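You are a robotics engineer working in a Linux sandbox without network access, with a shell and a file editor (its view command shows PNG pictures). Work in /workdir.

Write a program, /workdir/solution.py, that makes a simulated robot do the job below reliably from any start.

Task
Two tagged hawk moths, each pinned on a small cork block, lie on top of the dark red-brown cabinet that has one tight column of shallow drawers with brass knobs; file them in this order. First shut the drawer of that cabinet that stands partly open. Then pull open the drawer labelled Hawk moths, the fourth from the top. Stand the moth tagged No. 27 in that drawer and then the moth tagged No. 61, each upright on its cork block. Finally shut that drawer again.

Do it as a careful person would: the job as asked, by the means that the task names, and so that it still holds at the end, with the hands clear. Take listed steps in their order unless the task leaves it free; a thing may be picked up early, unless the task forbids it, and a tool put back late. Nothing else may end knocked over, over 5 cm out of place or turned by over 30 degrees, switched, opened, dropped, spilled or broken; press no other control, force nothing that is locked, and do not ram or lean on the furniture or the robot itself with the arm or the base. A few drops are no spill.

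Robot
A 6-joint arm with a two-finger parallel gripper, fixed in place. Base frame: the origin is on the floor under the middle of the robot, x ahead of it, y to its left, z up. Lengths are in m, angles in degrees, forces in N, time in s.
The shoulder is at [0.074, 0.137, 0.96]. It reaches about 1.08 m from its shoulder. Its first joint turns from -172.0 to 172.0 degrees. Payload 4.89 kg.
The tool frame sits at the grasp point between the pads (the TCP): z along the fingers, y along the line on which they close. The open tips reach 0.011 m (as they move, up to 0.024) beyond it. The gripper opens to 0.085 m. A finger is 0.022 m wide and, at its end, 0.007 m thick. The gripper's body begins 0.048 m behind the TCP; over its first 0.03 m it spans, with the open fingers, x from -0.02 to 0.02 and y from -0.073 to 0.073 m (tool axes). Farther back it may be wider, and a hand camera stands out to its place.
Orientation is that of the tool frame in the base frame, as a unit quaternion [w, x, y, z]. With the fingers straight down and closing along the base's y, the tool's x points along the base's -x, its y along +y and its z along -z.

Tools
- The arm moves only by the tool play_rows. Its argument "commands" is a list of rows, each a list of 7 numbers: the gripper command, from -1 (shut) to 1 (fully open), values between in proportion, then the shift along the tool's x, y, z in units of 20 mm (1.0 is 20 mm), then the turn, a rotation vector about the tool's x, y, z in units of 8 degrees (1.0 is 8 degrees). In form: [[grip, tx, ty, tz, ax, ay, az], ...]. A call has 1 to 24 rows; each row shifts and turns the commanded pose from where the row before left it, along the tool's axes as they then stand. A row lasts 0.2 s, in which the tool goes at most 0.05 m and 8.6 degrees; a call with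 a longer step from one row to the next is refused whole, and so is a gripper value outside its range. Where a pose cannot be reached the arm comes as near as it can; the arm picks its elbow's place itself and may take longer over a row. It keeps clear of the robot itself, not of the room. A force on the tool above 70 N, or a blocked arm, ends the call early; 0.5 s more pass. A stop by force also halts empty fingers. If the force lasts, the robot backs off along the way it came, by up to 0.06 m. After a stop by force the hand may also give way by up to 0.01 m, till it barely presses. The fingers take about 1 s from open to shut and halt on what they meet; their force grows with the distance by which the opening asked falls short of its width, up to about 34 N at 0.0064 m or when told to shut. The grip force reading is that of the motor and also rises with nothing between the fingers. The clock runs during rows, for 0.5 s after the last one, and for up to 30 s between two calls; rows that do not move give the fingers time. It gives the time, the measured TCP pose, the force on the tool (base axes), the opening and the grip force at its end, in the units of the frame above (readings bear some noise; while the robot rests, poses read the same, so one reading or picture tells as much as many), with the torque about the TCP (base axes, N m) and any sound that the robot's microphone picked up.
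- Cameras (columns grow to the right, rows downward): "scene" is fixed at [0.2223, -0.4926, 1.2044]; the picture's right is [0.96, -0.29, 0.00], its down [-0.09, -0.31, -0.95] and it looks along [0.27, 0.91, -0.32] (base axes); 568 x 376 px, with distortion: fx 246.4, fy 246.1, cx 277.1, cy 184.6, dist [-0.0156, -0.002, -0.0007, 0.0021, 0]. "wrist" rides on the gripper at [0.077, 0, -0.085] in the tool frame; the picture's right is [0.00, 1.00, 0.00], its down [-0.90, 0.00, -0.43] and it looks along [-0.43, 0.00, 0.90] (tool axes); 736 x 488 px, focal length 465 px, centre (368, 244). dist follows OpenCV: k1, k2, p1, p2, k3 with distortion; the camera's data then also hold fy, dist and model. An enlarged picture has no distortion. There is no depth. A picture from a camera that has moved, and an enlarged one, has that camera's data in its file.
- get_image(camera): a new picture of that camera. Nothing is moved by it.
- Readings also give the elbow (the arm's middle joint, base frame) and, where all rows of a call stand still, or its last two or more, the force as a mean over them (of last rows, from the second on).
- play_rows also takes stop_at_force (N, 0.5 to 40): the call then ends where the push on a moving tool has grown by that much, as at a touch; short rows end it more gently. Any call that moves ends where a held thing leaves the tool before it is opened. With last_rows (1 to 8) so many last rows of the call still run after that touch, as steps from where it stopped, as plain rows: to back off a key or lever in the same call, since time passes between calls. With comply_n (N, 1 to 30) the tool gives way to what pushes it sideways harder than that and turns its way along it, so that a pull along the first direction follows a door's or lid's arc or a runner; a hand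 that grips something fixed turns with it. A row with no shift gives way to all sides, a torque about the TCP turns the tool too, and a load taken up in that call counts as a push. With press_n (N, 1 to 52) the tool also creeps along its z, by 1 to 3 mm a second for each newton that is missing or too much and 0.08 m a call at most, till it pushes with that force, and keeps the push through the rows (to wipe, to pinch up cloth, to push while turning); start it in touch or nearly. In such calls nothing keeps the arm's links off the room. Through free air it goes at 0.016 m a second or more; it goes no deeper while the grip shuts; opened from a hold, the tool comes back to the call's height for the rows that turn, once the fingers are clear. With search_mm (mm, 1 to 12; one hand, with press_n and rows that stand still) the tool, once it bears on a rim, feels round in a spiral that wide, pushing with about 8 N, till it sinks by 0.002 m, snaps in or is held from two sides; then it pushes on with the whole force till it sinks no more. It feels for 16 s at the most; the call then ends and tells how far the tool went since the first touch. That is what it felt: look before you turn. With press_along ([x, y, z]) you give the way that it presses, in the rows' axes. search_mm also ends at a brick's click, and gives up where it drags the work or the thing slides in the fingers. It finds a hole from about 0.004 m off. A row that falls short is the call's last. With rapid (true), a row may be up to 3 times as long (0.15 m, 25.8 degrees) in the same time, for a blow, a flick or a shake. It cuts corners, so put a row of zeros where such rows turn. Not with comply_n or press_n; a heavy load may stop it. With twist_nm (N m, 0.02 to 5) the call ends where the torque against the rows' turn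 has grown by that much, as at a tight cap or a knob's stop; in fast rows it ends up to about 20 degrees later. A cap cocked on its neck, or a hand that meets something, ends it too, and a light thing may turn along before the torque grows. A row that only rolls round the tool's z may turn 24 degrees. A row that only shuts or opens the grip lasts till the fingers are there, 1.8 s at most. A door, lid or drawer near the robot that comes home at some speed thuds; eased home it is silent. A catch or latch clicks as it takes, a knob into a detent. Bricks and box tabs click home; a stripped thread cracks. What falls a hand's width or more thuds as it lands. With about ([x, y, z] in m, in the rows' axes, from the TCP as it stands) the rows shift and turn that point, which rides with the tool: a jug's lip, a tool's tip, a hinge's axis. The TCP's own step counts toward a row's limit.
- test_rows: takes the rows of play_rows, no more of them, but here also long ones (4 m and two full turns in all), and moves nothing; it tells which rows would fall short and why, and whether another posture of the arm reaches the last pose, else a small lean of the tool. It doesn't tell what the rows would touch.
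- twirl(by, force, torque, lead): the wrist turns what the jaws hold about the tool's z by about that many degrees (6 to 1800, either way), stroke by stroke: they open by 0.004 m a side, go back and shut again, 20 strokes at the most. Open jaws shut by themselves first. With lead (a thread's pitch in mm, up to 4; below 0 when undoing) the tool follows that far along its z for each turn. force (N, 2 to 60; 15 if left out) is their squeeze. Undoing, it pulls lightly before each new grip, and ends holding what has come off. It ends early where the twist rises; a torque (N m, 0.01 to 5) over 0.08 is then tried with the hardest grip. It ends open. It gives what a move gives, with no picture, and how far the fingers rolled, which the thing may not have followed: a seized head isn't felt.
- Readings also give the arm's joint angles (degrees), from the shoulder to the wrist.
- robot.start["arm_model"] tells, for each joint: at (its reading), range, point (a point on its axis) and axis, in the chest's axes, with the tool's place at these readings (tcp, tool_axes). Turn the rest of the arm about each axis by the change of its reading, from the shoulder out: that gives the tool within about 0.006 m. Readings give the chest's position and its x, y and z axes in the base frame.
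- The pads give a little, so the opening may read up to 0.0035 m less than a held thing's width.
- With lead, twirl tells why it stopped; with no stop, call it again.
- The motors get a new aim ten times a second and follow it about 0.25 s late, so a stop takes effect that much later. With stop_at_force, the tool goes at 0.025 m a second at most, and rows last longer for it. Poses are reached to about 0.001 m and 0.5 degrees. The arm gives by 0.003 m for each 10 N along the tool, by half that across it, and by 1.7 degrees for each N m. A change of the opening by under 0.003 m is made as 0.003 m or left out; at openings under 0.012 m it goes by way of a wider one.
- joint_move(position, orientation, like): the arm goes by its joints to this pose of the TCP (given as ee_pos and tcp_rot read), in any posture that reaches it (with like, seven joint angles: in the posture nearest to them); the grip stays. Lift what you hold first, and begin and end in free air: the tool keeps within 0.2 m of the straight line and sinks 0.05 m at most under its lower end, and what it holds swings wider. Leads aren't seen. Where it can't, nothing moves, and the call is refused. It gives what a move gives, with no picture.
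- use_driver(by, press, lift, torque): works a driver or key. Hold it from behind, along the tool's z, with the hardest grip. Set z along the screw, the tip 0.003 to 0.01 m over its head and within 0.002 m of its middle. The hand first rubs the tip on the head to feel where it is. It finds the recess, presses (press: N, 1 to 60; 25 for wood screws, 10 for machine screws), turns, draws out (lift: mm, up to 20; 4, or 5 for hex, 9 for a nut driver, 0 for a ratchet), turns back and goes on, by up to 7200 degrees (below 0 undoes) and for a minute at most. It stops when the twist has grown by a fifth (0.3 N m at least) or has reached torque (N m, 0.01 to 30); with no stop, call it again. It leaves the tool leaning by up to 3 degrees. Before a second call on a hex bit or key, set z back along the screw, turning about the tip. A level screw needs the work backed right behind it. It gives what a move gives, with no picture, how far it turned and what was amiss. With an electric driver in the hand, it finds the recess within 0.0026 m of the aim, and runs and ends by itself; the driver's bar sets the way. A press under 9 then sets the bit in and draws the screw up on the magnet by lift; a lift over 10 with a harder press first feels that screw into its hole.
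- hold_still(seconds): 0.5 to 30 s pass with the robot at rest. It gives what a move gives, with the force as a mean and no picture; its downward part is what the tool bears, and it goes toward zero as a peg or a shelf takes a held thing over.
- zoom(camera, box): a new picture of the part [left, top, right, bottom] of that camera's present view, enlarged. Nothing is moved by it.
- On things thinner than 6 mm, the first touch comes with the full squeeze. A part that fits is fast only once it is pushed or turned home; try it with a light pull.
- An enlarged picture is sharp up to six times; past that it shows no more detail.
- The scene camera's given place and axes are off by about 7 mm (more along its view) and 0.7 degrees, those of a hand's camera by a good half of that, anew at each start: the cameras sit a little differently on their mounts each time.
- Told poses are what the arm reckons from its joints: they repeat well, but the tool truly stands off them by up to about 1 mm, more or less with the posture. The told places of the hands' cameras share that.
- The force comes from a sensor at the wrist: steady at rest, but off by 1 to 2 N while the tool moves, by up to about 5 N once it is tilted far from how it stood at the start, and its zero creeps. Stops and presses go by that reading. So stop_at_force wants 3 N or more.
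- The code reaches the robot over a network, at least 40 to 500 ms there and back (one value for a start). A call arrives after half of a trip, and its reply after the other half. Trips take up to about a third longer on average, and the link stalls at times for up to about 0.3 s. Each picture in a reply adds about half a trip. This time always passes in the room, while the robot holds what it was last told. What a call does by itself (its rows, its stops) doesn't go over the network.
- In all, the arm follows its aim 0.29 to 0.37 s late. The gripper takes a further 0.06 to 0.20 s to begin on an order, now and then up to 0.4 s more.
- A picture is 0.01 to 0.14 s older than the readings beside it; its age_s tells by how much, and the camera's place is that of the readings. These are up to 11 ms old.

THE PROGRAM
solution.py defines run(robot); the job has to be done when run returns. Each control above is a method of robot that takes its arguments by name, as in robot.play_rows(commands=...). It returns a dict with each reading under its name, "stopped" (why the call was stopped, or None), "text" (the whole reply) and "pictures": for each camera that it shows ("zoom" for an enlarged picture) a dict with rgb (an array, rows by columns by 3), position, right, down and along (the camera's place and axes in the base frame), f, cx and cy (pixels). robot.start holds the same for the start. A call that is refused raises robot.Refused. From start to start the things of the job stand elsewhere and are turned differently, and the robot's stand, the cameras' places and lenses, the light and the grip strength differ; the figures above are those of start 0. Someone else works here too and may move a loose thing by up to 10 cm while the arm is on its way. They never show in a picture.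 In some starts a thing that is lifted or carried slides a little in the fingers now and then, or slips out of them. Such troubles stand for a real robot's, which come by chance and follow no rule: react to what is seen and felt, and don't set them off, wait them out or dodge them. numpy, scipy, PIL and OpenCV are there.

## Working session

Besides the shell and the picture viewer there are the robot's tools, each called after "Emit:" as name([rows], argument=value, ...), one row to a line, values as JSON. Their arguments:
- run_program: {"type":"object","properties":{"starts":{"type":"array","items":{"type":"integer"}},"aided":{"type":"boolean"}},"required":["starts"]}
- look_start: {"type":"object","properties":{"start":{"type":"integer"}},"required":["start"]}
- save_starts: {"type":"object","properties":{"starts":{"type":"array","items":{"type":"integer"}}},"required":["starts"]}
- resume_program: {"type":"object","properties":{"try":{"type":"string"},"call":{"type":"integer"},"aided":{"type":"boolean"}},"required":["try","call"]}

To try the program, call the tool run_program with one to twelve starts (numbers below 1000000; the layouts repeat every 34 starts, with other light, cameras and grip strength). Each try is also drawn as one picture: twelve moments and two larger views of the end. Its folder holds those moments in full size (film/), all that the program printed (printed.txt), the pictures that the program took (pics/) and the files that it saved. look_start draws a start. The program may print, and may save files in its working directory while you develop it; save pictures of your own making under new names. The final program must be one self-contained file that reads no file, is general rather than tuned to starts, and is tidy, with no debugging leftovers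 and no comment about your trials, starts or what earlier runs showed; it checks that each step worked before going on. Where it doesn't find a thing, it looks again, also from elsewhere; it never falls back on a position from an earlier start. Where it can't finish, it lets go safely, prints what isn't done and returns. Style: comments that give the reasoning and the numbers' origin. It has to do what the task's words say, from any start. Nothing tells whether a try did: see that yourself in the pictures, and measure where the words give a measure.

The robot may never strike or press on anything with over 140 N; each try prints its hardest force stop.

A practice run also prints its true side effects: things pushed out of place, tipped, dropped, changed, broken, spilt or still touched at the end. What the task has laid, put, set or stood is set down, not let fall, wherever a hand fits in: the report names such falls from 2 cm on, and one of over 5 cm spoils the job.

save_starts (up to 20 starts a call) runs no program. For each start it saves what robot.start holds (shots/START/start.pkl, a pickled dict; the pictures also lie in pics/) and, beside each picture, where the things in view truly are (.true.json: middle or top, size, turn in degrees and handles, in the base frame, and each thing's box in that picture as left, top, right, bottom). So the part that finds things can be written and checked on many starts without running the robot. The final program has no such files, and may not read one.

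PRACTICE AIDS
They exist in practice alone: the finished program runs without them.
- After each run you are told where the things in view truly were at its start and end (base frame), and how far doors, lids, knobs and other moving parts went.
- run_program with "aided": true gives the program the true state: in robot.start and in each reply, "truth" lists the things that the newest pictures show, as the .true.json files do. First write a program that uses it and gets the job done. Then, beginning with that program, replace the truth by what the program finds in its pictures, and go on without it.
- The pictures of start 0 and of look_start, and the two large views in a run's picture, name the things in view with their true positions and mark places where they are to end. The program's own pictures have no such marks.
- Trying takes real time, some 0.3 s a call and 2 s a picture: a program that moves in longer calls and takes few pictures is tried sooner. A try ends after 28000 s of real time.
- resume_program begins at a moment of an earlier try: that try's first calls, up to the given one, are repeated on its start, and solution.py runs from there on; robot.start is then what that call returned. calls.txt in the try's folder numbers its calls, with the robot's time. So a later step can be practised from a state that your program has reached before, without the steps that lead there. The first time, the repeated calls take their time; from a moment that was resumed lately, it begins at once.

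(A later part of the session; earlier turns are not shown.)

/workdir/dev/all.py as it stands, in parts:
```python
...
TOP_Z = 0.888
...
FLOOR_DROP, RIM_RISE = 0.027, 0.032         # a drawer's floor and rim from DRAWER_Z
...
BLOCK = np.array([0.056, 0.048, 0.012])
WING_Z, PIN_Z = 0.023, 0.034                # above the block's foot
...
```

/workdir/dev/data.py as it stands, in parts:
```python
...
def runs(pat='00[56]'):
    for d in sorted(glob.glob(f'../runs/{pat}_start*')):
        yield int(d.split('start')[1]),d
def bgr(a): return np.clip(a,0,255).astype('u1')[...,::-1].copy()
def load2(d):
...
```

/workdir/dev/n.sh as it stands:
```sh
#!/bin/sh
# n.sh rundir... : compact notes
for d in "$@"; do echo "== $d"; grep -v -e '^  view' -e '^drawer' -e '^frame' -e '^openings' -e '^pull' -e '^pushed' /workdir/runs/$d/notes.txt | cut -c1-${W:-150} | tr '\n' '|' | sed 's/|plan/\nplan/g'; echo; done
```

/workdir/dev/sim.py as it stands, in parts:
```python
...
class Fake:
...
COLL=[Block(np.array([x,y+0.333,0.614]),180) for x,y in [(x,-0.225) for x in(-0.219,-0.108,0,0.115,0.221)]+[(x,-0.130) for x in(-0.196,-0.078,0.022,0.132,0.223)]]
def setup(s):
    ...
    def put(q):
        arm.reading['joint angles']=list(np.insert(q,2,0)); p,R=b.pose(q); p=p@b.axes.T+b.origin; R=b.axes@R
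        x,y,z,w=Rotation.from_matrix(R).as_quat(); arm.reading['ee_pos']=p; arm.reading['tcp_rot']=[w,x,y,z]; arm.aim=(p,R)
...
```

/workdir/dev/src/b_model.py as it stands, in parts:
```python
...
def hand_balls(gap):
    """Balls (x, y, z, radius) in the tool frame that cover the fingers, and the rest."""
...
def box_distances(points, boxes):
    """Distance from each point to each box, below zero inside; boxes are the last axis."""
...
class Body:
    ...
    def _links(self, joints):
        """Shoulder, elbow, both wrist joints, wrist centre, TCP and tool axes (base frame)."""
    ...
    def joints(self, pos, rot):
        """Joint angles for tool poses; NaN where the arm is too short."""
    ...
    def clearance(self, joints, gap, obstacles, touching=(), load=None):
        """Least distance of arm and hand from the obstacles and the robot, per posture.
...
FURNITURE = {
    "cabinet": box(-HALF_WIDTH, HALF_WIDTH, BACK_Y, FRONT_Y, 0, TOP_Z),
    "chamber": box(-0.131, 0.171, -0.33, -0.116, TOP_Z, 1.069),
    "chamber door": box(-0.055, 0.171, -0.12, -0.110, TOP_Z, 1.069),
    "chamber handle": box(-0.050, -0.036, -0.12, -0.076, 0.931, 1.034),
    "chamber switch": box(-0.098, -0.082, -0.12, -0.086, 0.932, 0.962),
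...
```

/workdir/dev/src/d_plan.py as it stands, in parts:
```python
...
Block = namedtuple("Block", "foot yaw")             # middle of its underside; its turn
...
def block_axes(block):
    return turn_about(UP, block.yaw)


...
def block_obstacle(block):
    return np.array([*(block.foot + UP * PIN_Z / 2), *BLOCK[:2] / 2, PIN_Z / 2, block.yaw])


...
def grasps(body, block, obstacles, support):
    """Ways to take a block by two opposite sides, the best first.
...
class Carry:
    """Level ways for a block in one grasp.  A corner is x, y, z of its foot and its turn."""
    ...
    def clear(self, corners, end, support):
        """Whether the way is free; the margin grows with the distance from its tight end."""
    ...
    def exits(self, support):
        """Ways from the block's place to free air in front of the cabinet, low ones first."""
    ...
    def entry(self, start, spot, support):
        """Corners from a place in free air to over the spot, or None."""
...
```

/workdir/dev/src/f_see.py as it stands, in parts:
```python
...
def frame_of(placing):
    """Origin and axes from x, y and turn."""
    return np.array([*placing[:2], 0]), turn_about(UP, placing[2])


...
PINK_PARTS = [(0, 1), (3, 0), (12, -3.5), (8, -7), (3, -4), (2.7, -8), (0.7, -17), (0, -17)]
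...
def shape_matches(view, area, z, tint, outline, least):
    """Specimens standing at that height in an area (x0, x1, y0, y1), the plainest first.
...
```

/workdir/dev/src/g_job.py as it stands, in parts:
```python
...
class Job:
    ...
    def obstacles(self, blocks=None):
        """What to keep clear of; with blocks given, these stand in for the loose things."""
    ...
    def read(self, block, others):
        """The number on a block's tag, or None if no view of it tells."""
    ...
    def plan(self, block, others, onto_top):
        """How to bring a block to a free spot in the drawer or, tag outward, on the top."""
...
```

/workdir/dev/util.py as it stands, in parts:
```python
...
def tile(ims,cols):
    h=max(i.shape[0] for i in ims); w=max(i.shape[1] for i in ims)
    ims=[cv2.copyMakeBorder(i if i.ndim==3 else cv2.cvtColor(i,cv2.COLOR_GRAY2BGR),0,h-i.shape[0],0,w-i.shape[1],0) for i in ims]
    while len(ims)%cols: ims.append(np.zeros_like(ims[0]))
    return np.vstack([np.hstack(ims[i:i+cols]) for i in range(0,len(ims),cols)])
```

Emit:
run_program(starts=[4,9,22,30,31,24,27,6])

```text
start 4: the program ran to its end; ended at 287 s after 128 calls; force stops 0; side effects: none; picture: runs/010_start4/film.png
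truly, at the start (base frame, m): browns drawer middle [0.68, -0.685, 0.691], slid to 0.12 (shut 0.0, open 0.346); hawk moths drawer middle [0.68, -0.805, 0.625], slid to 0.0 (shut 0.0, open 0.346); pinned hawk moth middle [0.473, -0.827, 0.9], turned -60.0 degrees; pinned hawk moth middle [0.603, -0.671, 0.9], turned 125.0 degrees; specimen slide middle [0.0, -0.704, 0.877], turned 180.0 degrees; specimen slide middle [0.0, -0.749, 0.877], turned -176.0 degrees
truly, at the end (base frame, m): browns drawer middle [0.68, -0.805, 0.691], slid to -0.0 (shut 0.0, open 0.346); hawk moths drawer middle [0.68, -0.805, 0.625], slid to -0.0 (shut 0.0, open 0.346); pinned hawk moth middle [0.762, -0.918, 0.626], turned 91.0 degrees; relaxing chamber switch middle [0.59, -0.706, 0.947], turned to -0.0 degrees (shut 0.0, open 50.0); relaxing chamber door middle [0.735, -0.724, 0.982], turned to 0.0 degrees (shut 0.0, open 110.0); blues drawer middle [0.68, -0.805, 0.757], slid to 0.0 (shut 0.0, open 0.346); whites drawer middle [0.68, -0.805, 0.823], slid to -0.0 (shut 0.0, open 0.346); coppers drawer middle [0.68, -0.805, 0.559], slid to 0.0 (shut 0.0, open 0.346); relaxing chamber middle [0.7, -0.827, 0.978], turned 180.0 degrees; glass water dish middle [0.795, -0.874, 0.922], turned 180.0 degrees
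truly, parts that move: browns drawer slides from 0 (shut) to 346 (open) mm: 120 at the start, -0 to 120 on the way, -0 at the end; hawk moths drawer slides from 0 (shut) to 346 (open) mm: 0 at the start, 0 to 333.1 on the way, -0 at the end; relaxing chamber door turns from 0 (shut) to 110 (open) degrees: 0 at the start, 0 to 0 on the way, 0 at the end; whites drawer slides from 0 (shut) to 346 (open) mm: 0 at the start, 0 to 0 on the way, -0 at the end; blues drawer slides from 0 (shut) to 346 (open) mm: 0 at the start, 0 to 0 on the way, 0 at the end; coppers drawer slides from 0 (shut) to 346 (open) mm: 0 at the start, 0 to 0 on the way, 0 at the end; ground beetles drawer slides from 0 (shut) to 346 (open) mm: 0 at the start, 0 to 0 on the way, 0 at the end; winding crank turns from 0 (shut) to 360 (open) degrees: 0 at the start, 0 to 0 on the way, 0 at the end
Both moths are filed and the drawers are shut.

start 9: the program ran to its end; ended at 290 s after 143 calls; force stops 0; side effects: none; picture: runs/010_start9/film.png
truly, at the start (base frame, m): browns drawer middle [0.48, -0.585, 0.691], slid to 0.12 (shut 0.0, open 0.346); pinned hawk moth middle [0.46, -0.57, 0.9], turned -63.0 degrees; pinned hawk moth middle [0.23, -0.811, 0.9], turned -93.0 degrees; screen microscope focus middle [-0.056, -0.754, 1.071], turned to 0.0 degrees (shut 0.0, open 180.0); screen microscope lamp middle [-0.08, -0.653, 0.93], turned to -0.0 degrees (shut 0.0, open 50.0); screen microscope middle [-0.02, -0.734, 1.053], turned -180.0 degrees; specimen slide middle [-0.2, -0.604, 0.877], turned 180.0 degrees; ammonites drawer middle [0.036, -0.723, 0.788], slid to 0.0 (shut 0.0, open 0.314); agates drawer middle [-0.22, -0.723, 0.788], slid to 0.0 (shut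 0.0, open 0.314); screen microscope cord middle [-0.058, -0.931, 0.903]; screen microscope plug middle [-0.08, -0.987, 1.016], turned -180.0 degrees
truly, at the end (base frame, m): browns drawer middle [0.48, -0.705, 0.691], slid to -0.0 (shut 0.0, open 0.346); hawk moths drawer middle [0.48, -0.705, 0.625], slid to -0.0 (shut 0.0, open 0.346); pinned hawk moth middle [0.421, -0.813, 0.626], turned -90.0 degrees; relaxing chamber door middle [0.535, -0.624, 0.982], turned to 0.0 degrees (shut 0.0, open 110.0); relaxing chamber switch middle [0.39, -0.606, 0.947], turned to -0.0 degrees (shut 0.0, open 50.0); whites drawer middle [0.48, -0.705, 0.823], slid to 0.0 (shut 0.0, open 0.346); blues drawer middle [0.48, -0.705, 0.757], slid to 0.0 (shut 0.0, open 0.346); relaxing chamber middle [0.5, -0.727, 0.978], turned -180.0 degrees; coppers drawer middle [0.48, -0.705, 0.559], slid to 0.0 (shut 0.0, open 0.346)
truly, parts that move: browns drawer slides from 0 (shut) to 346 (open) mm: 120 at the start, -0 to 120 on the way, -0 at the end; screen microscope focus turns from 0 (shut) to 180 (open) degrees: 0 at the start, 0 to 0 on the way, 0 at the end; screen microscope lamp turns from 0 (shut) to 50 (open) degrees: -0 at the start, -0 to -0 on the way, -0 at the end; ammonites drawer slides from 0 (shut) to 314 (open) mm: 0 at the start, 0 to 0 on the way, 0 at the end; agates drawer slides from 0 (shut) to 314 (open) mm: 0 at the start, 0 to 0 on the way, 0 at the end; relaxing chamber switch turns from 0 (shut) to 50 (open) degrees: -0 at the start, -0 to -0 on the way, -0 at the end; relaxing chamber door turns from 0 (shut) to 110 (open) degrees: 0 at the start, 0 to 0 on the way, 0 at the end; whites drawer slides from 0 (shut) to 346 (open) mm: 0 at the start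, 0 to 0 on the way, 0 at the end
No. 27: the moth slipped out of the fingers; looking again.
Both moths are filed and the drawers are shut.

start 22: the program ran to its end; ended at 220 s after 103 calls; force stops 0; side effects: none; picture: runs/010_start22/film.png
truly, at the start (base frame, m): browns drawer middle [0.73, -0.685, 0.691], slid to 0.12 (shut 0.0, open 0.346); pinned hawk moth middle [0.55, -0.869, 0.9], turned 65.0 degrees; pinned hawk moth middle [0.495, -0.708, 0.9], turned 116.0 degrees; cordless feather dryer switch middle [0.574, 0.22, 1.011], turned to -0.0 degrees (shut 0.0, open 50.0); cordless feather dryer middle [0.574, 0.244, 0.91], turned -180.0 degrees; cotton wadding middle [0.635, 0.235, 0.839]
truly, at the end (base frame, m): browns drawer middle [0.73, -0.805, 0.691], slid to -0.0 (shut 0.0, open 0.346); hawk moths drawer middle [0.73, -0.805, 0.625], slid to -0.0 (shut 0.0, open 0.346); pinned hawk moth middle [0.813, -0.678, 0.626], turned 90.0 degrees; relaxing chamber door middle [0.785, -0.724, 0.982], turned to 0.0 degrees (shut 0.0, open 110.0); blues drawer middle [0.73, -0.805, 0.757], slid to 0.0 (shut 0.0, open 0.346); whites drawer middle [0.73, -0.805, 0.823], slid to 0.0 (shut 0.0, open 0.346); coppers drawer middle [0.73, -0.805, 0.559], slid to 0.0 (shut 0.0, open 0.346); relaxing chamber middle [0.75, -0.827, 0.978], turned -180.0 degrees; glass water dish middle [0.845, -0.874, 0.922], turned 180.0 degrees
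truly, parts that move: browns drawer slides from 0 (shut) to 346 (open) mm: 120 at the start, -0 to 120 on the way, -0 at the end; cordless feather dryer switch turns from 0 (shut) to 50 (open) degrees: -0 at the start, -0 to -0 on the way, -0 at the end; hawk moths drawer slides from 0 (shut) to 346 (open) mm: 0 at the start, 0 to 331.7 on the way, -0 at the end; relaxing chamber switch turns from 0 (shut) to 50 (open) degrees: -0 at the start, -0 to -0 on the way, -0 at the end; relaxing chamber door turns from 0 (shut) to 110 (open) degrees: 0 at the start, 0 to 0 on the way, 0 at the end; whites drawer slides from 0 (shut) to 346 (open) mm: 0 at the start, 0 to 0 on the way, 0 at the end; blues drawer slides from 0 (shut) to 346 (open) mm: 0 at the start, 0 to 0 on the way, 0 at the end; coppers drawer slides from 0 (shut) to 346 (open) mm: 0 at the start, 0 to 0 on the way, 0 at the end
Both moths are filed and the drawers are shut.

start 30: the program ran to its end; ended at 335 s after 158 calls; force stops 0; side effects: none; picture: runs/010_start30/film.png
truly, at the start (base frame, m): browns drawer middle [0.73, -0.785, 0.691], slid to 0.12 (shut 0.0, open 0.346); hawk moths drawer middle [0.73, -0.905, 0.625], slid to 0.0 (shut 0.0, open 0.346); pinned hawk moth middle [0.755, -0.772, 0.9], turned 169.0 degrees; pinned hawk moth middle [0.482, -0.792, 0.9], turned 83.0 degrees; screen microscope middle [0.23, -0.934, 1.053], turned -180.0 degrees
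truly, at the end (base frame, m): browns drawer middle [0.73, -0.905, 0.691], slid to -0.0 (shut 0.0, open 0.346); hawk moths drawer middle [0.73, -0.905, 0.625], slid to -0.0 (shut 0.0, open 0.346); pinned hawk moth middle [0.609, -1.009, 0.626], turned 180.0 degrees; relaxing chamber door middle [0.785, -0.824, 0.982], turned to 0.0 degrees (shut 0.0, open 110.0); relaxing chamber switch middle [0.64, -0.806, 0.947], turned to -0.0 degrees (shut 0.0, open 50.0); whites drawer middle [0.73, -0.905, 0.823], slid to -0.0 (shut 0.0, open 0.346); blues drawer middle [0.73, -0.905, 0.757], slid to 0.0 (shut 0.0, open 0.346); relaxing chamber middle [0.75, -0.927, 0.978], turned -180.0 degrees; glass water dish middle [0.845, -0.974, 0.922], turned 180.0 degrees; coppers drawer middle [0.73, -0.905, 0.559], slid to 0.0 (shut 0.0, open 0.346)
truly, parts that move: browns drawer slides from 0 (shut) to 346 (open) mm: 120 at the start, -0 to 120 on the way, -0 at the end; hawk moths drawer slides from 0 (shut) to 346 (open) mm: 0 at the start, 0 to 331.5 on the way, -0 at the end; relaxing chamber switch turns from 0 (shut) to 50 (open) degrees: -0 at the start, -0 to -0 on the way, -0 at the end; relaxing chamber door turns from 0 (shut) to 110 (open) degrees: 0 at the start, 0 to 0 on the way, 0 at the end; whites drawer slides from 0 (shut) to 346 (open) mm: 0 at the start, 0 to 0 on the way, -0 at the end; blues drawer slides from 0 (shut) to 346 (open) mm: 0 at the start, 0 to 0 on the way, 0 at the end; coppers drawer slides from 0 (shut) to 346 (open) mm: 0 at the start, 0 to 0 on the way, 0 at the end; ground beetles drawer slides from 0 (shut) to 346 (open) mm: 0 at the start, 0 to 0 on the way, 0 at the end
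No. 27: the moth slipped out of the fingers; looking again.
No. 27: the fingers did not get round the block; looking again.
Both moths are filed and the drawers are shut.

start 31: the program ran to its end; ended at 197 s after 99 calls; force stops 0; side effects: none; picture: runs/010_start31/film.png
truly, at the start (base frame, m): browns drawer middle [1.036, -0.003, 0.691], slid to 0.12 (shut 0.0, open 0.346); hawk moths drawer middle [1.121, -0.088, 0.625], slid to 0.0 (shut 0.0, open 0.346); pinned hawk moth middle [0.989, -0.03, 0.9], turned 174.0 degrees; pinned hawk moth middle [0.994, -0.281, 0.9], turned 71.0 degrees
truly, at the end (base frame, m): browns drawer middle [1.121, -0.088, 0.691], slid to -0.0 (shut 0.0, open 0.346); hawk moths drawer middle [0.887, 0.146, 0.625], slid to 0.331 (shut 0.0, open 0.346); pinned hawk moth middle [0.989, -0.03, 0.9], turned 174.0 degrees; hawk moths drawer compartment top [0.919, 0.114, 0.614], turned -135.0 degrees; pinned hawk moth middle [0.994, -0.281, 0.9], turned 71.0 degrees; specimen jar middle [1.152, -0.308, 1.445], turned -135.0 degrees; specimen jar middle [1.009, -0.468, 1.448], turned -130.0 degrees; relaxing chamber switch middle [0.987, -0.082, 0.947], turned to -0.0 degrees (shut 0.0, open 50.0); screen microscope focus middle [0.777, -0.502, 1.071], turned to 0.0 degrees (shut 0.0, open 180.0); relaxing chamber middle [1.15, -0.09, 0.978], turned -135.0 degrees; specimen jar middle [1.236, -0.233, 1.451], turned -138.0 degrees; relaxing chamber door middle [1.102, 0.008, 0.982], turned to 0.0 degrees (shut 0.0, open 110.0)
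truly, parts that move: browns drawer slides from 0 (shut) to 346 (open) mm: 120 at the start, -0 to 120 on the way, -0 at the end; hawk moths drawer slides from 0 (shut) to 346 (open) mm: 0 at the start, 0 to 331 on the way, 331 at the end; screen microscope lamp turns from 0 (shut) to 50 (open) degrees: -0 at the start, -0 to -0 on the way, -0 at the end; relaxing chamber switch turns from 0 (shut) to 50 (open) degrees: -0 at the start, -0 to -0 on the way, -0 at the end; relaxing chamber door turns from 0 (shut) to 110 (open) degrees: 0 at the start, 0 to 0 on the way, 0 at the end; whites drawer slides from 0 (shut) to 346 (open) mm: 0 at the start, 0 to 0 on the way, 0 at the end; blues drawer slides from 0 (shut) to 346 (open) mm: 0 at the start, 0 to 0 on the way, 0 at the end; coppers drawer slides from 0 (shut) to 346 (open) mm: 0 at the start, 0 to 0 on the way, 0 at the end
No. 27: the moth cannot be reached or has no free spot; looking again.
No. 27: the moth cannot be reached or has no free spot; looking again.
No. 27: the moth cannot be reached or has no free spot; looking again.
No. 27: the moth cannot be reached or has no free spot; looking again.
No. 27: the moth cannot be reached or has no free spot; looking again.
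No. 27: the moth cannot be reached or has no free spot; looking again.
No. 27: the moth cannot be reached or has no free spot; looking again.
No. 27: the moth cannot be reached or has no free spot; looking again.
No. 27: the moth cannot be reached or has no free spot; looking again.
No. 27: the moth cannot be reached or has no free spot; looking again.
Stopped: No. 27 could not be filed.  Not done: file No. 27; file No. 61; shut the Hawk moths drawer.

start 24: the program ran to its end; ended at 253 s after 112 calls; force stops 0; side effects: none; picture: runs/010_start24/film.png
truly, at the start (base frame, m): browns drawer middle [0.73, -0.735, 0.691], slid to 0.12 (shut 0.0, open 0.346); hawk moths drawer middle [0.73, -0.855, 0.625], slid to 0.0 (shut 0.0, open 0.346); pinned hawk moth middle [0.544, -0.877, 0.9], turned 30.0 degrees; pinned hawk moth middle [0.653, -0.714, 0.9], turned -45.0 degrees
truly, at the end (base frame, m): browns drawer middle [0.73, -0.855, 0.691], slid to -0.0 (shut 0.0, open 0.346); hawk moths drawer middle [0.73, -0.855, 0.625], slid to -0.0 (shut 0.0, open 0.346); pinned hawk moth middle [0.79, -0.965, 0.626], turned -90.0 degrees; relaxing chamber switch middle [0.64, -0.756, 0.947], turned to -0.0 degrees (shut 0.0, open 50.0); relaxing chamber door middle [0.785, -0.774, 0.982], turned to 0.0 degrees (shut 0.0, open 110.0); blues drawer middle [0.73, -0.855, 0.757], slid to 0.0 (shut 0.0, open 0.346); whites drawer middle [0.73, -0.855, 0.823], slid to 0.0 (shut 0.0, open 0.346); coppers drawer middle [0.73, -0.855, 0.559], slid to 0.0 (shut 0.0, open 0.346); pinned hawk moth middle [0.845, -0.889, 0.626], turned 178.0 degrees; relaxing chamber middle [0.75, -0.877, 0.978], turned -180.0 degrees; glass water dish middle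 [0.845, -0.924, 0.922], turned 180.0 degrees; pinned hawk moth middle [0.951, -0.89, 0.626], turned 174.0 degrees
truly, parts that move: browns drawer slides from 0 (shut) to 346 (open) mm: 120 at the start, -0 to 120 on the way, -0 at the end; hawk moths drawer slides from 0 (shut) to 346 (open) mm: 0 at the start, 0 to 331.2 on the way, -0 at the end; cordless feather dryer switch turns from 0 (shut) to 50 (open) degrees: -0 at the start, -0 to -0 on the way, -0 at the end; relaxing chamber switch turns from 0 (shut) to 50 (open) degrees: -0 at the start, -0 to -0 on the way, -0 at the end; relaxing chamber door turns from 0 (shut) to 110 (open) degrees: 0 at the start, 0 to 0 on the way, 0 at the end; whites drawer slides from 0 (shut) to 346 (open) mm: 0 at the start, 0 to 0 on the way, 0 at the end; blues drawer slides from 0 (shut) to 346 (open) mm: 0 at the start, 0 to 0 on the way, 0 at the end; coppers drawer slides from 0 (shut) to 346 (open) mm: 0 at the start, 0 to 0 on the way, 0 at the end
Both moths are filed and the drawers are shut.

start 27: the program ran to its end; ended at 236 s after 113 calls; force stops 0; side effects: none; picture: runs/010_start27/film.png
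truly, at the start (base frame, m): browns drawer middle [1.071, -0.039, 0.691], slid to 0.12 (shut 0.0, open 0.346); hawk moths drawer middle [1.156, -0.124, 0.625], slid to 0.0 (shut 0.0, open 0.346); pinned hawk moth middle [1.027, -0.328, 0.9], turned -102.0 degrees; pinned hawk moth middle [0.998, -0.21, 0.9], turned 127.0 degrees; screen microscope lamp middle [0.723, -0.483, 0.93], turned to -0.0 degrees (shut 0.0, open 50.0); specimen slide middle [0.604, -0.533, 0.877], turned -135.0 degrees
truly, at the end (base frame, m): browns drawer middle [1.156, -0.124, 0.691], slid to -0.0 (shut 0.0, open 0.346); hawk moths drawer middle [1.156, -0.124, 0.625], slid to -0.0 (shut 0.0, open 0.346); pinned hawk moth middle [1.184, -0.237, 0.626], turned -135.0 degrees; pinned butterfly middle [1.132, -0.053, 0.692], turned -135.0 degrees; relaxing chamber door middle [1.138, -0.027, 0.982], turned to 0.0 degrees (shut 0.0, open 110.0); blues drawer middle [1.156, -0.124, 0.757], slid to 0.0 (shut 0.0, open 0.346); whites drawer middle [1.156, -0.124, 0.823], slid to 0.0 (shut 0.0, open 0.346); coppers drawer middle [1.156, -0.124, 0.559], slid to 0.0 (shut 0.0, open 0.346); relaxing chamber middle [1.186, -0.125, 0.978], turned -135.0 degrees; glass water dish middle [1.286, -0.091, 0.922], turned -135.0 degrees
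truly, parts that move: browns drawer slides from 0 (shut) to 346 (open) mm: 120 at the start, -0 to 120 on the way, -0 at the end; hawk moths drawer slides from 0 (shut) to 346 (open) mm: 0 at the start, 0 to 332.5 on the way, -0 at the end; screen microscope lamp turns from 0 (shut) to 50 (open) degrees: -0 at the start, -0 to -0 on the way, -0 at the end; cordless feather dryer switch turns from 0 (shut) to 50 (open) degrees: -0 at the start, -0 to -0 on the way, -0 at the end; relaxing chamber switch turns from 0 (shut) to 50 (open) degrees: -0 at the start, -0 to -0 on the way, -0 at the end; relaxing chamber door turns from 0 (shut) to 110 (open) degrees: 0 at the start, 0 to 0 on the way, 0 at the end; whites drawer slides from 0 (shut) to 346 (open) mm: 0 at the start, 0 to 0 on the way, 0 at the end; blues drawer slides from 0 (shut) to 346 (open) mm: 0 at the start, 0 to 0 on the way, 0 at the end
No. 27: the moth is not where it was; looking again.
Both moths are filed and the drawers are shut.

start 6: the program ran to its end; ended at 254 s after 125 calls; force stops 0; side effects: none; picture: runs/010_start6/film.png
truly, at the start (base frame, m): browns drawer middle [0.78, -0.735, 0.691], slid to 0.12 (shut 0.0, open 0.346); hawk moths drawer middle [0.78, -0.855, 0.625], slid to 0.0 (shut 0.0, open 0.346); pinned hawk moth middle [0.616, -0.715, 0.9], turned -174.0 degrees; pinned hawk moth middle [0.525, -0.861, 0.9], turned -10.0 degrees; specimen slide middle [0.1, -0.754, 0.877], turned 180.0 degrees
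truly, at the end (base frame, m): browns drawer middle [0.78, -0.855, 0.691], slid to -0.0 (shut 0.0, open 0.346); hawk moths drawer middle [0.78, -0.855, 0.625], slid to -0.0 (shut 0.0, open 0.346); pinned hawk moth middle [0.62, -0.956, 0.626], turned 0.0 degrees; relaxing chamber door middle [0.835, -0.774, 0.982], turned to 0.0 degrees (shut 0.0, open 110.0); blues drawer middle [0.78, -0.855, 0.757], slid to 0.0 (shut 0.0, open 0.346); whites drawer middle [0.78, -0.855, 0.823], slid to 0.0 (shut 0.0, open 0.346); pinned butterfly middle [0.888, -0.88, 0.758], turned 174.0 degrees; pinned butterfly middle [1.002, -0.879, 0.758], turned -178.0 degrees; coppers drawer middle [0.78, -0.855, 0.559], slid to 0.0 (shut 0.0, open 0.346)
truly, parts that move: browns drawer slides from 0 (shut) to 346 (open) mm: 120 at the start, -0 to 120 on the way, -0 at the end; hawk moths drawer slides from 0 (shut) to 346 (open) mm: 0 at the start, 0 to 332 on the way, -0 at the end; cordless feather dryer switch turns from 0 (shut) to 50 (open) degrees: -0 at the start, -0 to -0 on the way, -0 at the end; relaxing chamber switch turns from 0 (shut) to 50 (open) degrees: -0 at the start, -0 to -0 on the way, -0 at the end; relaxing chamber door turns from 0 (shut) to 110 (open) degrees: 0 at the start, 0 to 0 on the way, 0 at the end; whites drawer slides from 0 (shut) to 346 (open) mm: 0 at the start, 0 to 0 on the way, 0 at the end; blues drawer slides from 0 (shut) to 346 (open) mm: 0 at the start, 0 to 0 on the way, 0 at the end; coppers drawer slides from 0 (shut) to 346 (open) mm: 0 at the start, 0 to 0 on the way, 0 at the end
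No. 27: the moth is not where it was; looking again.
Both moths are filed and the drawers are shut.
```

```bash
cd /workdir; dev/n.sh 010_start4 010_start9 010_start22 010_start30 010_start24 010_start27 010_start6; dev/n.sh 010_start31 | cut -c1-300; grep -h -e '^frame' -e '^drawer' runs/010_start31/notes.txt | head -3
```

```text
== 010_start4
moths 2 (-208 -222 -60) (-78 -66 125)|tag 27 True|tag 61 True
plan lean 20 sk 0 0.048 spot [-0.06   0.035] 270.0|before [0.  1.5] 0.0|grasp False 0.0479 23.0 [-1. -0.  1.]|carried None 0.0479 |down True 0.0 0.0479|moths 1 (-78 -65 125)
plan lean 20 sk 0 0.048 spot [0.08  0.035] 90.0|before [-0.5  0.5] 0.0|grasp False 0.0479 22.2 [-1. -0.  2.]|carried None 0.0479 |down True -0.4 0.0479|
== 010_start9
moths 2 (-250 -307 -92) (-20 -65 -63)|tag 61 True|tag 27 True
plan lean 45 sk 0 0.048 spot [-0.14  0.03] 270.0|before [-0.5  1. ] 0.0|grasp False 0.0479 34.3 [-1.  1.  1.]|carried stopped in row 23: the held thing left the to 0.04 [-0.139  0.046  0.72 ]|moths 2 (-251 -304 -93) (-119 36 -84)
plan lean 20 sk 0 0.048 spot [-0.06   0.035] 270.0|before [1.5 0.5] -1.0|grasp False 0.0479 34.4 [-1. -0.  1.]|carried None 0.0479 |down True 0.0 0.0479|moths 1 (-251 -307 -92)
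plan lean 10 sk 0 0.056 spot [0.08 0.26] 180.0|before [0.5 2. ] -1.0|grasp False 0.0562 34.1 [-0. -0.  1.]|carried None 0.0562 |down True 5.2 0.0562|down True 4.9 0.0562|
== 010_start22
moths 2 (-236 -103 116) (-180 -264 65)|tag 61 True|tag None False
plan lean 45 sk -14 0.056 spot [-0.1    0.035] 30.0|before [ 0.5 -1. ] 0.0|grasp False 0.0608 34.7 [1. 2. 3.]|carried None 0.0608 |down True 0.3 0.0608|moths 1 (-235 -103 116)
plan lean 0 sk 0 0.048 spot [0.08 0.26] 90.0|before [-0.5 -0.5] 0.0|grasp False 0.048 33.7 [1. 1. 3.]|carried None 0.048 |down True 1.2 0.048|
== 010_start30
moths 2 (-246 -88 83) (26 -69 169)|tag 61 True|tag 27 True
plan lean 45 sk 21 0.056 spot [-0.14   0.035] 120.0|before [-1.  1.] 0.0|grasp False 0.0604 29.8 [-3.  0.  4.]|carried stopped in row 6: the held thing left the too 0.0483 [0.023 0.004 0.932]|moths 2 (-248 -88 83) (25 -71 -178)
plan lean 45 sk 7 0.056 spot [-0.12  0.03] 180.0|before [-1.  3.] 0.0|moths 2 (-247 -88 83) (-3 -59 -177)
plan lean 40 sk 0 0.056 spot [-0.12  0.03] 180.0|before [-0.  1.] 0.0|grasp False 0.0559 23.1 [-3.  1.  2.]|carried None 0.0559 |down True 0.6 0.0559|moths 1 (-248 -88 82)
plan lean 10 sk 0 0.056 spot [0.08 0.26] 180.0|before [ 1. -1.] 0.0|grasp False 0.0559 23.5 [-0.  0.  1.]|carried None 0.0559 |down True 6.4 0.0559|down True 6.4 0.0559|
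== 010_start24
moths 2 (-186 -223 29) (-77 -60 -45)|tag None False|tag 61 True
plan lean 25 sk 0 0.056 spot [-0.06   0.035] 0.0|before [-1.  0.] 0.0|grasp False 0.0562 34.6 [-1. -1.  1.]|carried None 0.0562 |down True 0.7 0.0562|moths 1 (-78 -61 -45)
plan lean 20 sk 0 0.048 spot [0.06  0.035] 270.0|before [0. 1.] 0.0|grasp False 0.048 33.3 [-0. -0.  1.]|carried None 0.048 |down True 0.3 0.048|
== 010_start27
moths 2 (-173 -150 82) (-237 -254 -148)|tag None False|tag 27 True
plan lean 35 sk 0 0.056 spot [-0.06   0.035] 180.0|moths 2 (-236 -254 -148) (-173 -150 82)
plan lean 35 sk 0 0.056 spot [-0.06   0.035] 180.0|before [-0.5 -0.5] 0.0|grasp False 0.0559 26.7 [-0. -0.  0.]|carried None 0.0559 |down True 0.4 0.0559|moths 1 (-173 -150 82)
plan lean 30 sk 0 0.056 spot [0.06  0.035] 0.0|before [ 0.  -0.5] 0.0|grasp False 0.0559 26.6 [-0. -0.  0.]|carried None 0.0559 |down True 1.3 0.0559|
== 010_start6
EARLY a row fell short [-16.8  63.5  89.4 159.  152.7  48.6] [-11.  53.  77. 157. 133.  54.]|moths 2 (-166 -59 -174) (-256 -205 -10)|tag None True|tag None True|tag 61 True
plan lean 15 sk 0 0.048 spot [-0.06   0.035] 90.0|moths 2 (-234 -87 -173) (-256 -205 -9)
plan lean 10 sk 0 0.048 spot [-0.06  0.04] 120.0|before [0.5 0. ] 0.0|grasp False 0.048 28.0 [-0. -0.  0.]|carried None 0.048 |down True 6.3 0.048|down True 5.6 0.048|moths 1 (-256 -205 -10)
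plan lean 30 sk 0 0.056 spot [-0.16   0.035] 0.0|before [0.5 0.5] 0.0|grasp False 0.056 28.7 [-1. -0. -1.]|carried None 0.056 |down True -0.4 0.056|
== 010_start31
moths 2 (-225 -248 26) (-52 -67 129)|tag None False|tag 27 True|moths 2 (-52 -67 130) (-226 -247 27)|moths 2 (-52 -67 129) (-226 -247 27)|moths 2 (-52 -67 129) (-226 -247 27)|moths 2 (-52 -67 130) (-226 -247 27)|moths 2 (-52 -67 129) (-226 -247 27)|moths 2 (-52 -67 129) (-226 -247 27)|moths 2 (-52 -
frame [0.97814, 0.05259, 44.90838] [0.00389, 0.00166, 0.0055, -0.14321, -0.24811, 0.1576]
drawer 10 (222 200 -180) (-81 200 -179) (-196 201 179) (132 198 -175) (220 106 174) (19 200 -178) (0 107 177) (114 108 177) (-114 107 -175) (-224 107 -176)
```

```bash
cd /workdir/dev; cat > t24.py <<'E'
from data import *
ims=[]
for a in sys.argv[1:]:
    d,w=a.split(':')
    for v in load2('../runs/'+d):
        if v.what in w.split(','):
            im=bgr(v.rgb); im=cv2.resize(im,None,fx=0.62,fy=0.62,interpolation=cv2.INTER_AREA)
            cv2.putText(im,v.file[8:-4].replace('/pics','')+' t%.0f'%v.log['t'],(3,14),0,0.5,(0,255,255)); ims.append(im)
cv2.imwrite('t.png',util.tile(ims,4))
E
python3 t24.py 010_start30:pick_up 010_start27:pick_up 010_start6:enlarged,pick_up; grep -n -A12 -B3 "before \[-1.  3" ../runs/010_start30/notes.txt | cut -c1-100 | head -8; sed -n 88,104p ../runs/010_start30/calls.txt | tr '\n' ';'
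```

```text
37-moths 2 (-248 -88 83) (25 -71 -178)
38-plan lean 45 sk 7 0.056 spot [-0.12  0.03] 180.0
39-  view 17 pick_up t 186.2 [-0.    0.08  0.98]
40:before [-1.  3.] 0.0
41-  view 18 find_moths t 202.1 [-0.39 -0.01  1.26]
42-  view 19 find_moths t 215.9 [-0.05  0.02  1.21]
43-moths 2 (-247 -88 83) (-3 -59 -177)
44-plan lean 40 sk 0 0.056 spot [-0.12  0.03] 180.0
88 166.8 s play_rows;89 168.0 s hold_still;90 168.3 s get_image;91 172.1 s play_rows;92 173.1 s play_rows;93 174.3 s hold_still;94 174.5 s get_image;95 177.9 s play_rows;96 183.5 s play_rows;97 184.9 s play_rows;98 186.2 s hold_still;99 186.5 s get_image;100 189.9 s play_rows;101 191.0 s play_rows;102 192.8 s play_rows;103 194.9 s play_rows;104 199.5 s play_rows;
```

View /workdir/dev/t.png

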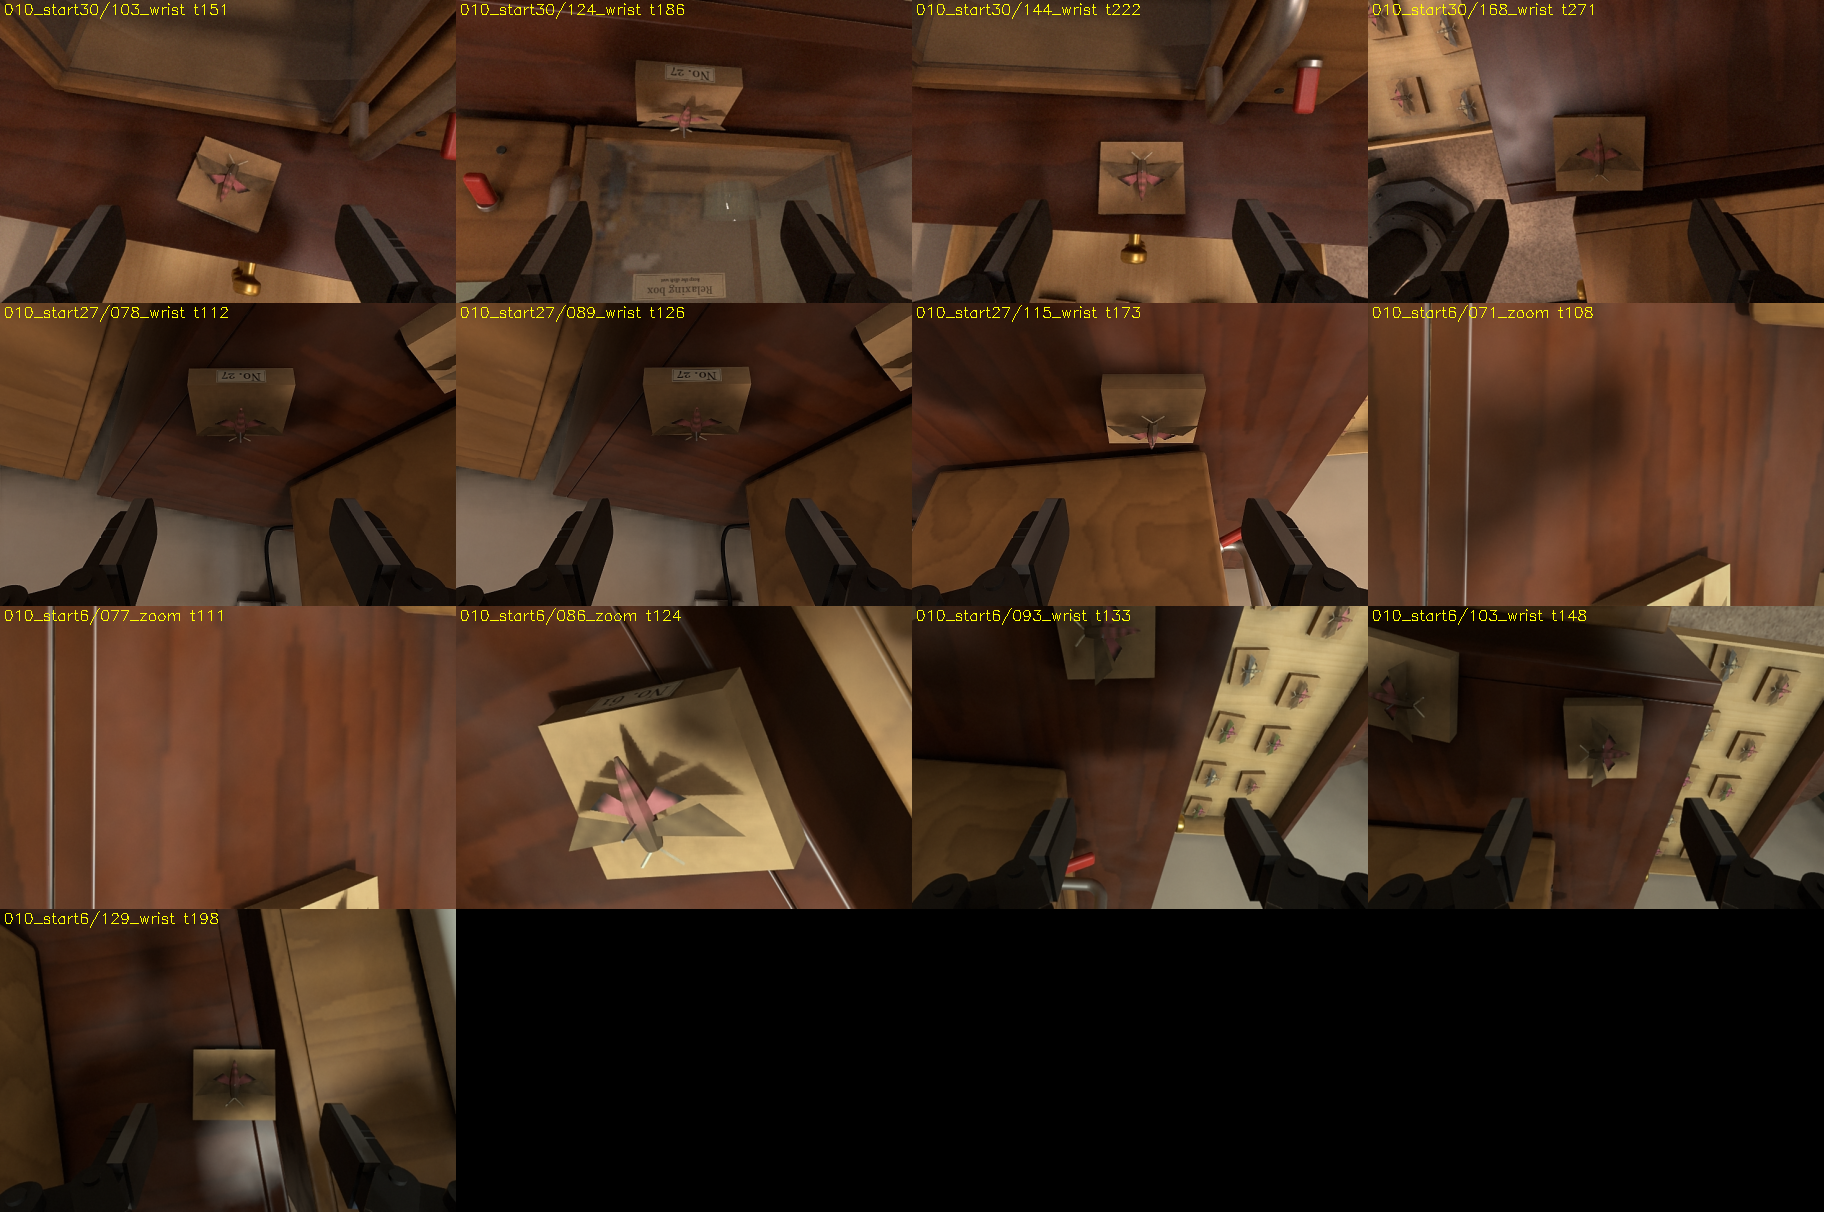

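```bash
cd /workdir/dev; cat > t25.py <<'E'
from sim import *
job=setup(31); b=job.body; b.origin,b.axes=frame_of([0.97814, 0.05259, 44.90838]); job.openings[3]=0.331; job.collection=list(COLL)
blk=Block(np.array([-0.052,-0.067,TOP_Z]),129); oth=[Block(np.array([-0.225,-0.248,TOP_Z]),26)]
print(job.bl, job.true)
ob=job.obstacles(oth+job.collection)
G=grasps(b,blk,ob,'cabinet'); print(len(G))
for g in G[:10]:
    c=Carry(b,blk,g,ob); q=b.joints(g.pos,g.rot)
    print(np.degrees(np.arccos(-g.rot[2,2])).round(),g.skew,g.width,g.gap,q.round(),b.clearance(q,g.gap,ob,('cabinet',)),len(list(c.exits('cabinet'))),b.clearance(q,g.widest,ob,('cabinet',),c.load))
E
OMP_NUM_THREADS=1 python3 t25.py
```

```text
[Block(foot=array([-0.0516188 , -0.06596908,  0.888     ]), yaw=np.float64(129.0)), Block(foot=array([-0.22556706, -0.24698842,  0.888     ]), yaw=np.float64(26.0))] [ 0.97885281  0.05314719 45.        ]
187
55.0 0.0 0.048 0.057 [-11.  53.  76. 184.  86.  -3.] [0.01039041] 0 [0.00607502]
30.0 -14.0 0.048 0.075 [ -9.  53.  59. 141.  96.  10.] [0.00795047] 0 [0.00607502]
35.0 21.0 0.056 0.085 [ -1.  69.  24. 104. 123.  71.] [0.01653921] 0 [0.00607502]
35.0 -14.0 0.048 0.075 [ -8.  52.  63. 149.  97.  10.] [0.00881279] 0 [0.00607502]
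45.0 -7.0 0.048 0.07200000000000001 [ -9.  52.  71. 167.  93.   3.] [0.00781676] 0 [0.00607502]
40.0 21.0 0.056 0.085 [ -0.  69.  26. 108. 128.  71.] [0.01867434] 0 [0.00607502]
35.0 -7.0 0.048 0.06 [-10.  52.  64. 151.  92.   3.] [0.00796047] 0 [0.00607502]
30.0 -21.0 0.048 0.081 [ -7.  54.  57. 139. 100.  17.] [0.01264245] 0 [0.00607502]
35.0 21.0 0.056 0.085 [ -2.  70.  23. 104. 123.  70.] [0.00868657] 0 [0.00607502]
40.0 -14.0 0.048 0.075 [ -8.  52.  66. 158.  98.   9.] [0.01015723] 0 [0.00607502]
```

```bash
cd /workdir/dev; cat > ed.py <<'E'
def sub(p,pairs):
    p='/workdir/dev/src/'+p; s=open(p).read()
    for a,b in pairs:
        assert s.count(a)==1,(p,a,s.count(a))
        s=s.replace(a,b)
    open(p,'w').write(s)
def between(p,a,b,new):
    p='/workdir/dev/src/'+p; s=open(p).read(); i=s.index(a); j=s.index(b,i) if b else len(s)
    open(p,'w').write(s[:i]+new+s[j:])
E
python3 - <<'E'
from ed import *
between('d_plan.py','    def exits(','    def entry(','''    def exits(self, support):
        """Ways from the block's place to free air in front of the cabinet, low ones first.

        Where something hangs over it, the block is first drawn out just off its support."""
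        x, y, z = self.block.foot
        draws = ((0, 0), (0, 0.04), (-0.035, 0.02), (0.035, 0.02))
        for (aside, forth), high, out in itertools.product(draws, (0.02, PIN_Z + 0.02), (0.07, 0.14)):
            if support != "cabinet":
                high += FLOOR_DROP + RIM_RISE
            way = [(x, y, z + 0.006), (x + aside, y + forth, z + 0.008)] if forth else []
            way += [(x + aside, y + forth, z + high), (x + aside, max(out, y + forth), z + high)]
            corners = [(*point, self.block.yaw) for point in way]
            if self.clear(corners, self.block.foot, (support,)):
                yield corners

''')
E
cat > t26.py <<'E'
from sim import *
rng=np.random.default_rng(int(sys.argv[1])); res=[]
for s in range(int(sys.argv[1])%2,34,2):
    job=setup(s); b=job.body; b.origin,b.axes=frame_of(job.true); job.openings[3]=0.331; job.collection=list(COLL); job.arm.put(b.joints(np.array([0,0.2,1.1]),np.diag([-1.,1,-1])))
    for k in range(int(sys.argv[2])):
        i=k%2; B=job.bl[i]; oth=[job.bl[1-i]]
        while True:
            a=rng.uniform(0,6.283); d=rng.uniform(0.03,0.1); blk=Block(B.foot+d*np.array([np.cos(a),np.sin(a),0]),B.yaw)
            c=blk.foot+np.array([[x,y,0.5] for x in np.linspace(-1,1,7) for y in np.linspace(-1,1,7)])*BLOCK/2@block_axes(blk).T
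            things=[FURNITURE[n] for n in FURNITURE if n.startswith('chamber')]+[block_obstacle(oth[0])]
            if abs(blk.foot[0])<0.26 and -0.44<blk.foot[1]<-0.039 and box_distances(c,things).min()>0.008: break
        t=time.time()
        try: T=job.plan(blk,oth,False); ok=1
        except Trouble: ok=0
        t=time.time()-t; room=box_distances(c,things).min(0)
        res.append((s,blk,ok,t,room[:-1].min(),room[-1]))
        if not ok: print(s,job.true.round(2),(blk.foot[:2]*1000).round(),round(blk.yaw),'chamber %.0f other %.0f'%(room[:-1].min()*1000,room[-1]*1000),'G',len(grasps(b,blk,job.obstacles(oth+COLL),'cabinet')),'t%.0f'%t,flush=True)
print(sum(r[2] for r in res),len(res),max(r[3] for r in res))
E
(OMP_NUM_THREADS=1 timeout 570 python3 t26.py 0 10 > o1.txt 2>&1 & OMP_NUM_THREADS=1 timeout 570 python3 t26.py 1 10 > o2.txt 2>&1; wait); cat o1.txt o2.txt; OMP_NUM_THREADS=1 python3 t25.py | tail -3
```

```text
numpy/linalg/_linalg.py:2431: RuntimeWarning: invalid value encountered in det
  r = _umath_linalg.det(a, signature=signature)
Traceback (most recent call last):
  File "/workdir/dev/t26.py", line 4, in <module>
    job=setup(s); b=job.body; b.origin,b.axes=frame_of(job.true); job.openings[3]=0.331; job.collection=list(COLL); job.arm.put(b.joints(np.array([0,0.2,1.1]),np.diag([-1.,1,-1])))
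                                                                                                                    ~~~~~~~~~~~^^^^^^^^^^^^^^^^^^^^^^^^^^^^^^^^^^^^^^^^^^^^^^^^^^^^^
  File "/workdir/dev/sim.py", line 20, in put
    x,y,z,w=Rotation.from_matrix(R).as_quat(); arm.reading['ee_pos']=p; arm.reading['tcp_rot']=[w,x,y,z]; arm.aim=(p,R)
            ~~~~~~~~~~~~~~~~~~~~^^^
  File "scipy/spatial/transform/_rotation.pyx", line 1159, in scipy.spatial.transform._rotation.Rotation.from_matrix
numpy.linalg.LinAlgError: SVD did not converge
numpy/linalg/_linalg.py:2431: RuntimeWarning: invalid value encountered in det
  r = _umath_linalg.det(a, signature=signature)
Traceback (most recent call last):
  File "/workdir/dev/t26.py", line 4, in <module>
    job=setup(s); b=job.body; b.origin,b.axes=frame_of(job.true); job.openings[3]=0.331; job.collection=list(COLL); job.arm.put(b.joints(np.array([0,0.2,1.1]),np.diag([-1.,1,-1])))
                                                                                                                    ~~~~~~~~~~~^^^^^^^^^^^^^^^^^^^^^^^^^^^^^^^^^^^^^^^^^^^^^^^^^^^^^
  File "/workdir/dev/sim.py", line 20, in put
    x,y,z,w=Rotation.from_matrix(R).as_quat(); arm.reading['ee_pos']=p; arm.reading['tcp_rot']=[w,x,y,z]; arm.aim=(p,R)
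            ~~~~~~~~~~~~~~~~~~~~^^^
  File "scipy/spatial/transform/_rotation.pyx", line 1159, in scipy.spatial.transform._rotation.Rotation.from_matrix
numpy.linalg.LinAlgError: SVD did not converge
30.0 -21.0 0.048 0.081 [ -7.  54.  57. 139. 100.  17.] [0.01264245] 8 [0.00607502]
35.0 21.0 0.056 0.085 [ -2.  70.  23. 104. 123.  70.] [0.00868657] 4 [0.00607502]
40.0 -14.0 0.048 0.075 [ -8.  52.  66. 158.  98.   9.] [0.01015723] 8 [0.00607502]
```

```bash
cd /workdir/dev; sed -i 's/; job.arm.put(b.joints.*$//' t26.py; (OMP_NUM_THREADS=1 timeout 570 python3 t26.py 0 10 > o1.txt 2>&1 & OMP_NUM_THREADS=1 timeout 570 python3 t26.py 1 10 > o2.txt 2>&1; wait); cat o1.txt o2.txt | tail -60
```

```text
14 [ 0.48 -0.5   0.  ] [-120. -408.] 115 chamber 43 other 296 G 0 t0
20 [ 0.58 -0.5   0.  ] [-169. -383.] -126 chamber 37 other 96 G 0 t1
22 [ 0.73 -0.6   0.  ] [-178. -324.] 65 chamber 13 other 161 G 0 t0
22 [ 0.73 -0.6   0.  ] [-191. -321.] 65 chamber 27 other 153 G 0 t0
28 [ 0.58 -0.5   0.  ] [-171. -364.] -31 chamber 26 other 244 G 2 t1
165 170 2.4628710746765137
15 [ 0.73 -0.7   0.  ] [-210. -276.] 31 chamber 43 other 128 G 10 t1
17 [ 0.43 -0.46  0.  ] [-158. -368.] 22 chamber 11 other 244 G 148 t6
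168 170 5.688694000244141
```

```bash
cd /workdir/dev; cat > t27.py <<'E'
from sim import *
job=setup(6); b=job.body
q=np.array([-16.8,63.5,89.4,159.,152.7,48.6])
print(b.clearance(q,0.085,{}),b.clearance(np.array([-11.,53,77,157,133,54]),0.085,{}))
(sh,top,el,end,wr,c,tcp),rot=b._links(q[None])
f,body=hand_balls(0.085); P=tcp+np.vstack([body,f])[:,:3]@rot[0].T; R=np.vstack([body,f])[:,3]
for n,a,e,r in(('fore',el,end,0.045),('w1',end,wr,0.044),('w2',wr,c,0.044)):
    L=a+np.linspace(0,1,30)[:,None]*(e-a); d=np.linalg.norm(P[:,None]-L,axis=2).min(1)-R-r; print(n,d.min().round(3),np.vstack([body,f])[d.argmin()])
import data
for v in data.load2('../runs/010_start27'):
    if v.what=='pick_up':
        blk=Block(np.array([-0.237,-0.254,TOP_Z]),-148); area=np.repeat(blk.foot[:2],2)+[-.01,.01,-.01,.01]
        print([(l,[((k.foot-blk.foot)[:2].round(4),k.yaw) for k in shape_matches(v,area,TOP_Z,pinkness,PINK_PARTS,l)]) for l in(0.3,0.45,0.55,0.65)])
E
OMP_NUM_THREADS=1 python3 t27.py; grep -n -B2 -A2 EARLY ../runs/010_start6/notes.txt
```

```text
[0.01732242] [0.04878102]
fore 0.017 [ 0.    -0.056 -0.086  0.013]
w1 0.018 [ 0.    -0.056 -0.086  0.013]
w2 -0.008 [ 0.     0.    -0.166  0.04 ]
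[(0.3, [(array([-0.0045,  0.0075]), np.float64(36.0))]), (0.45, [(array([-0.0045,  0.0075]), np.float64(36.0))]), (0.55, [(array([-0.0045,  0.0075]), np.float64(36.0))]), (0.65, [(array([-0.0045,  0.0075]), np.float64(36.0))])]
[(0.3, [(array([0.0005, 0.0015]), np.float64(-144.0))]), (0.45, [(array([0.0005, 0.0015]), np.float64(-144.0))]), (0.55, [(array([0.0005, 0.0015]), np.float64(-144.0))]), (0.65, [(array([0.0005, 0.0015]), np.float64(-144.0))])]
[(0.3, [(array([-0.0065,  0.0095]), np.float64(135.0))]), (0.45, [(array([-0.0065,  0.0095]), np.float64(135.0))]), (0.55, []), (0.65, [])]
12-pull 0.255 None [-0.5 -5.4  2.6] 0.0216
13-pull 0.335 None [-0.8 -5.4  2.4] 0.0216
14:EARLY a row fell short [-16.8  63.5  89.4 159.  152.7  48.6] [-11.  53.  77. 157. 133.  54.]
15-  view 5 check_drawer t 87.1 [0.03 0.58 0.85]
16-openings {3: 331.4, 2: -0.9, 1: -3.0}
```

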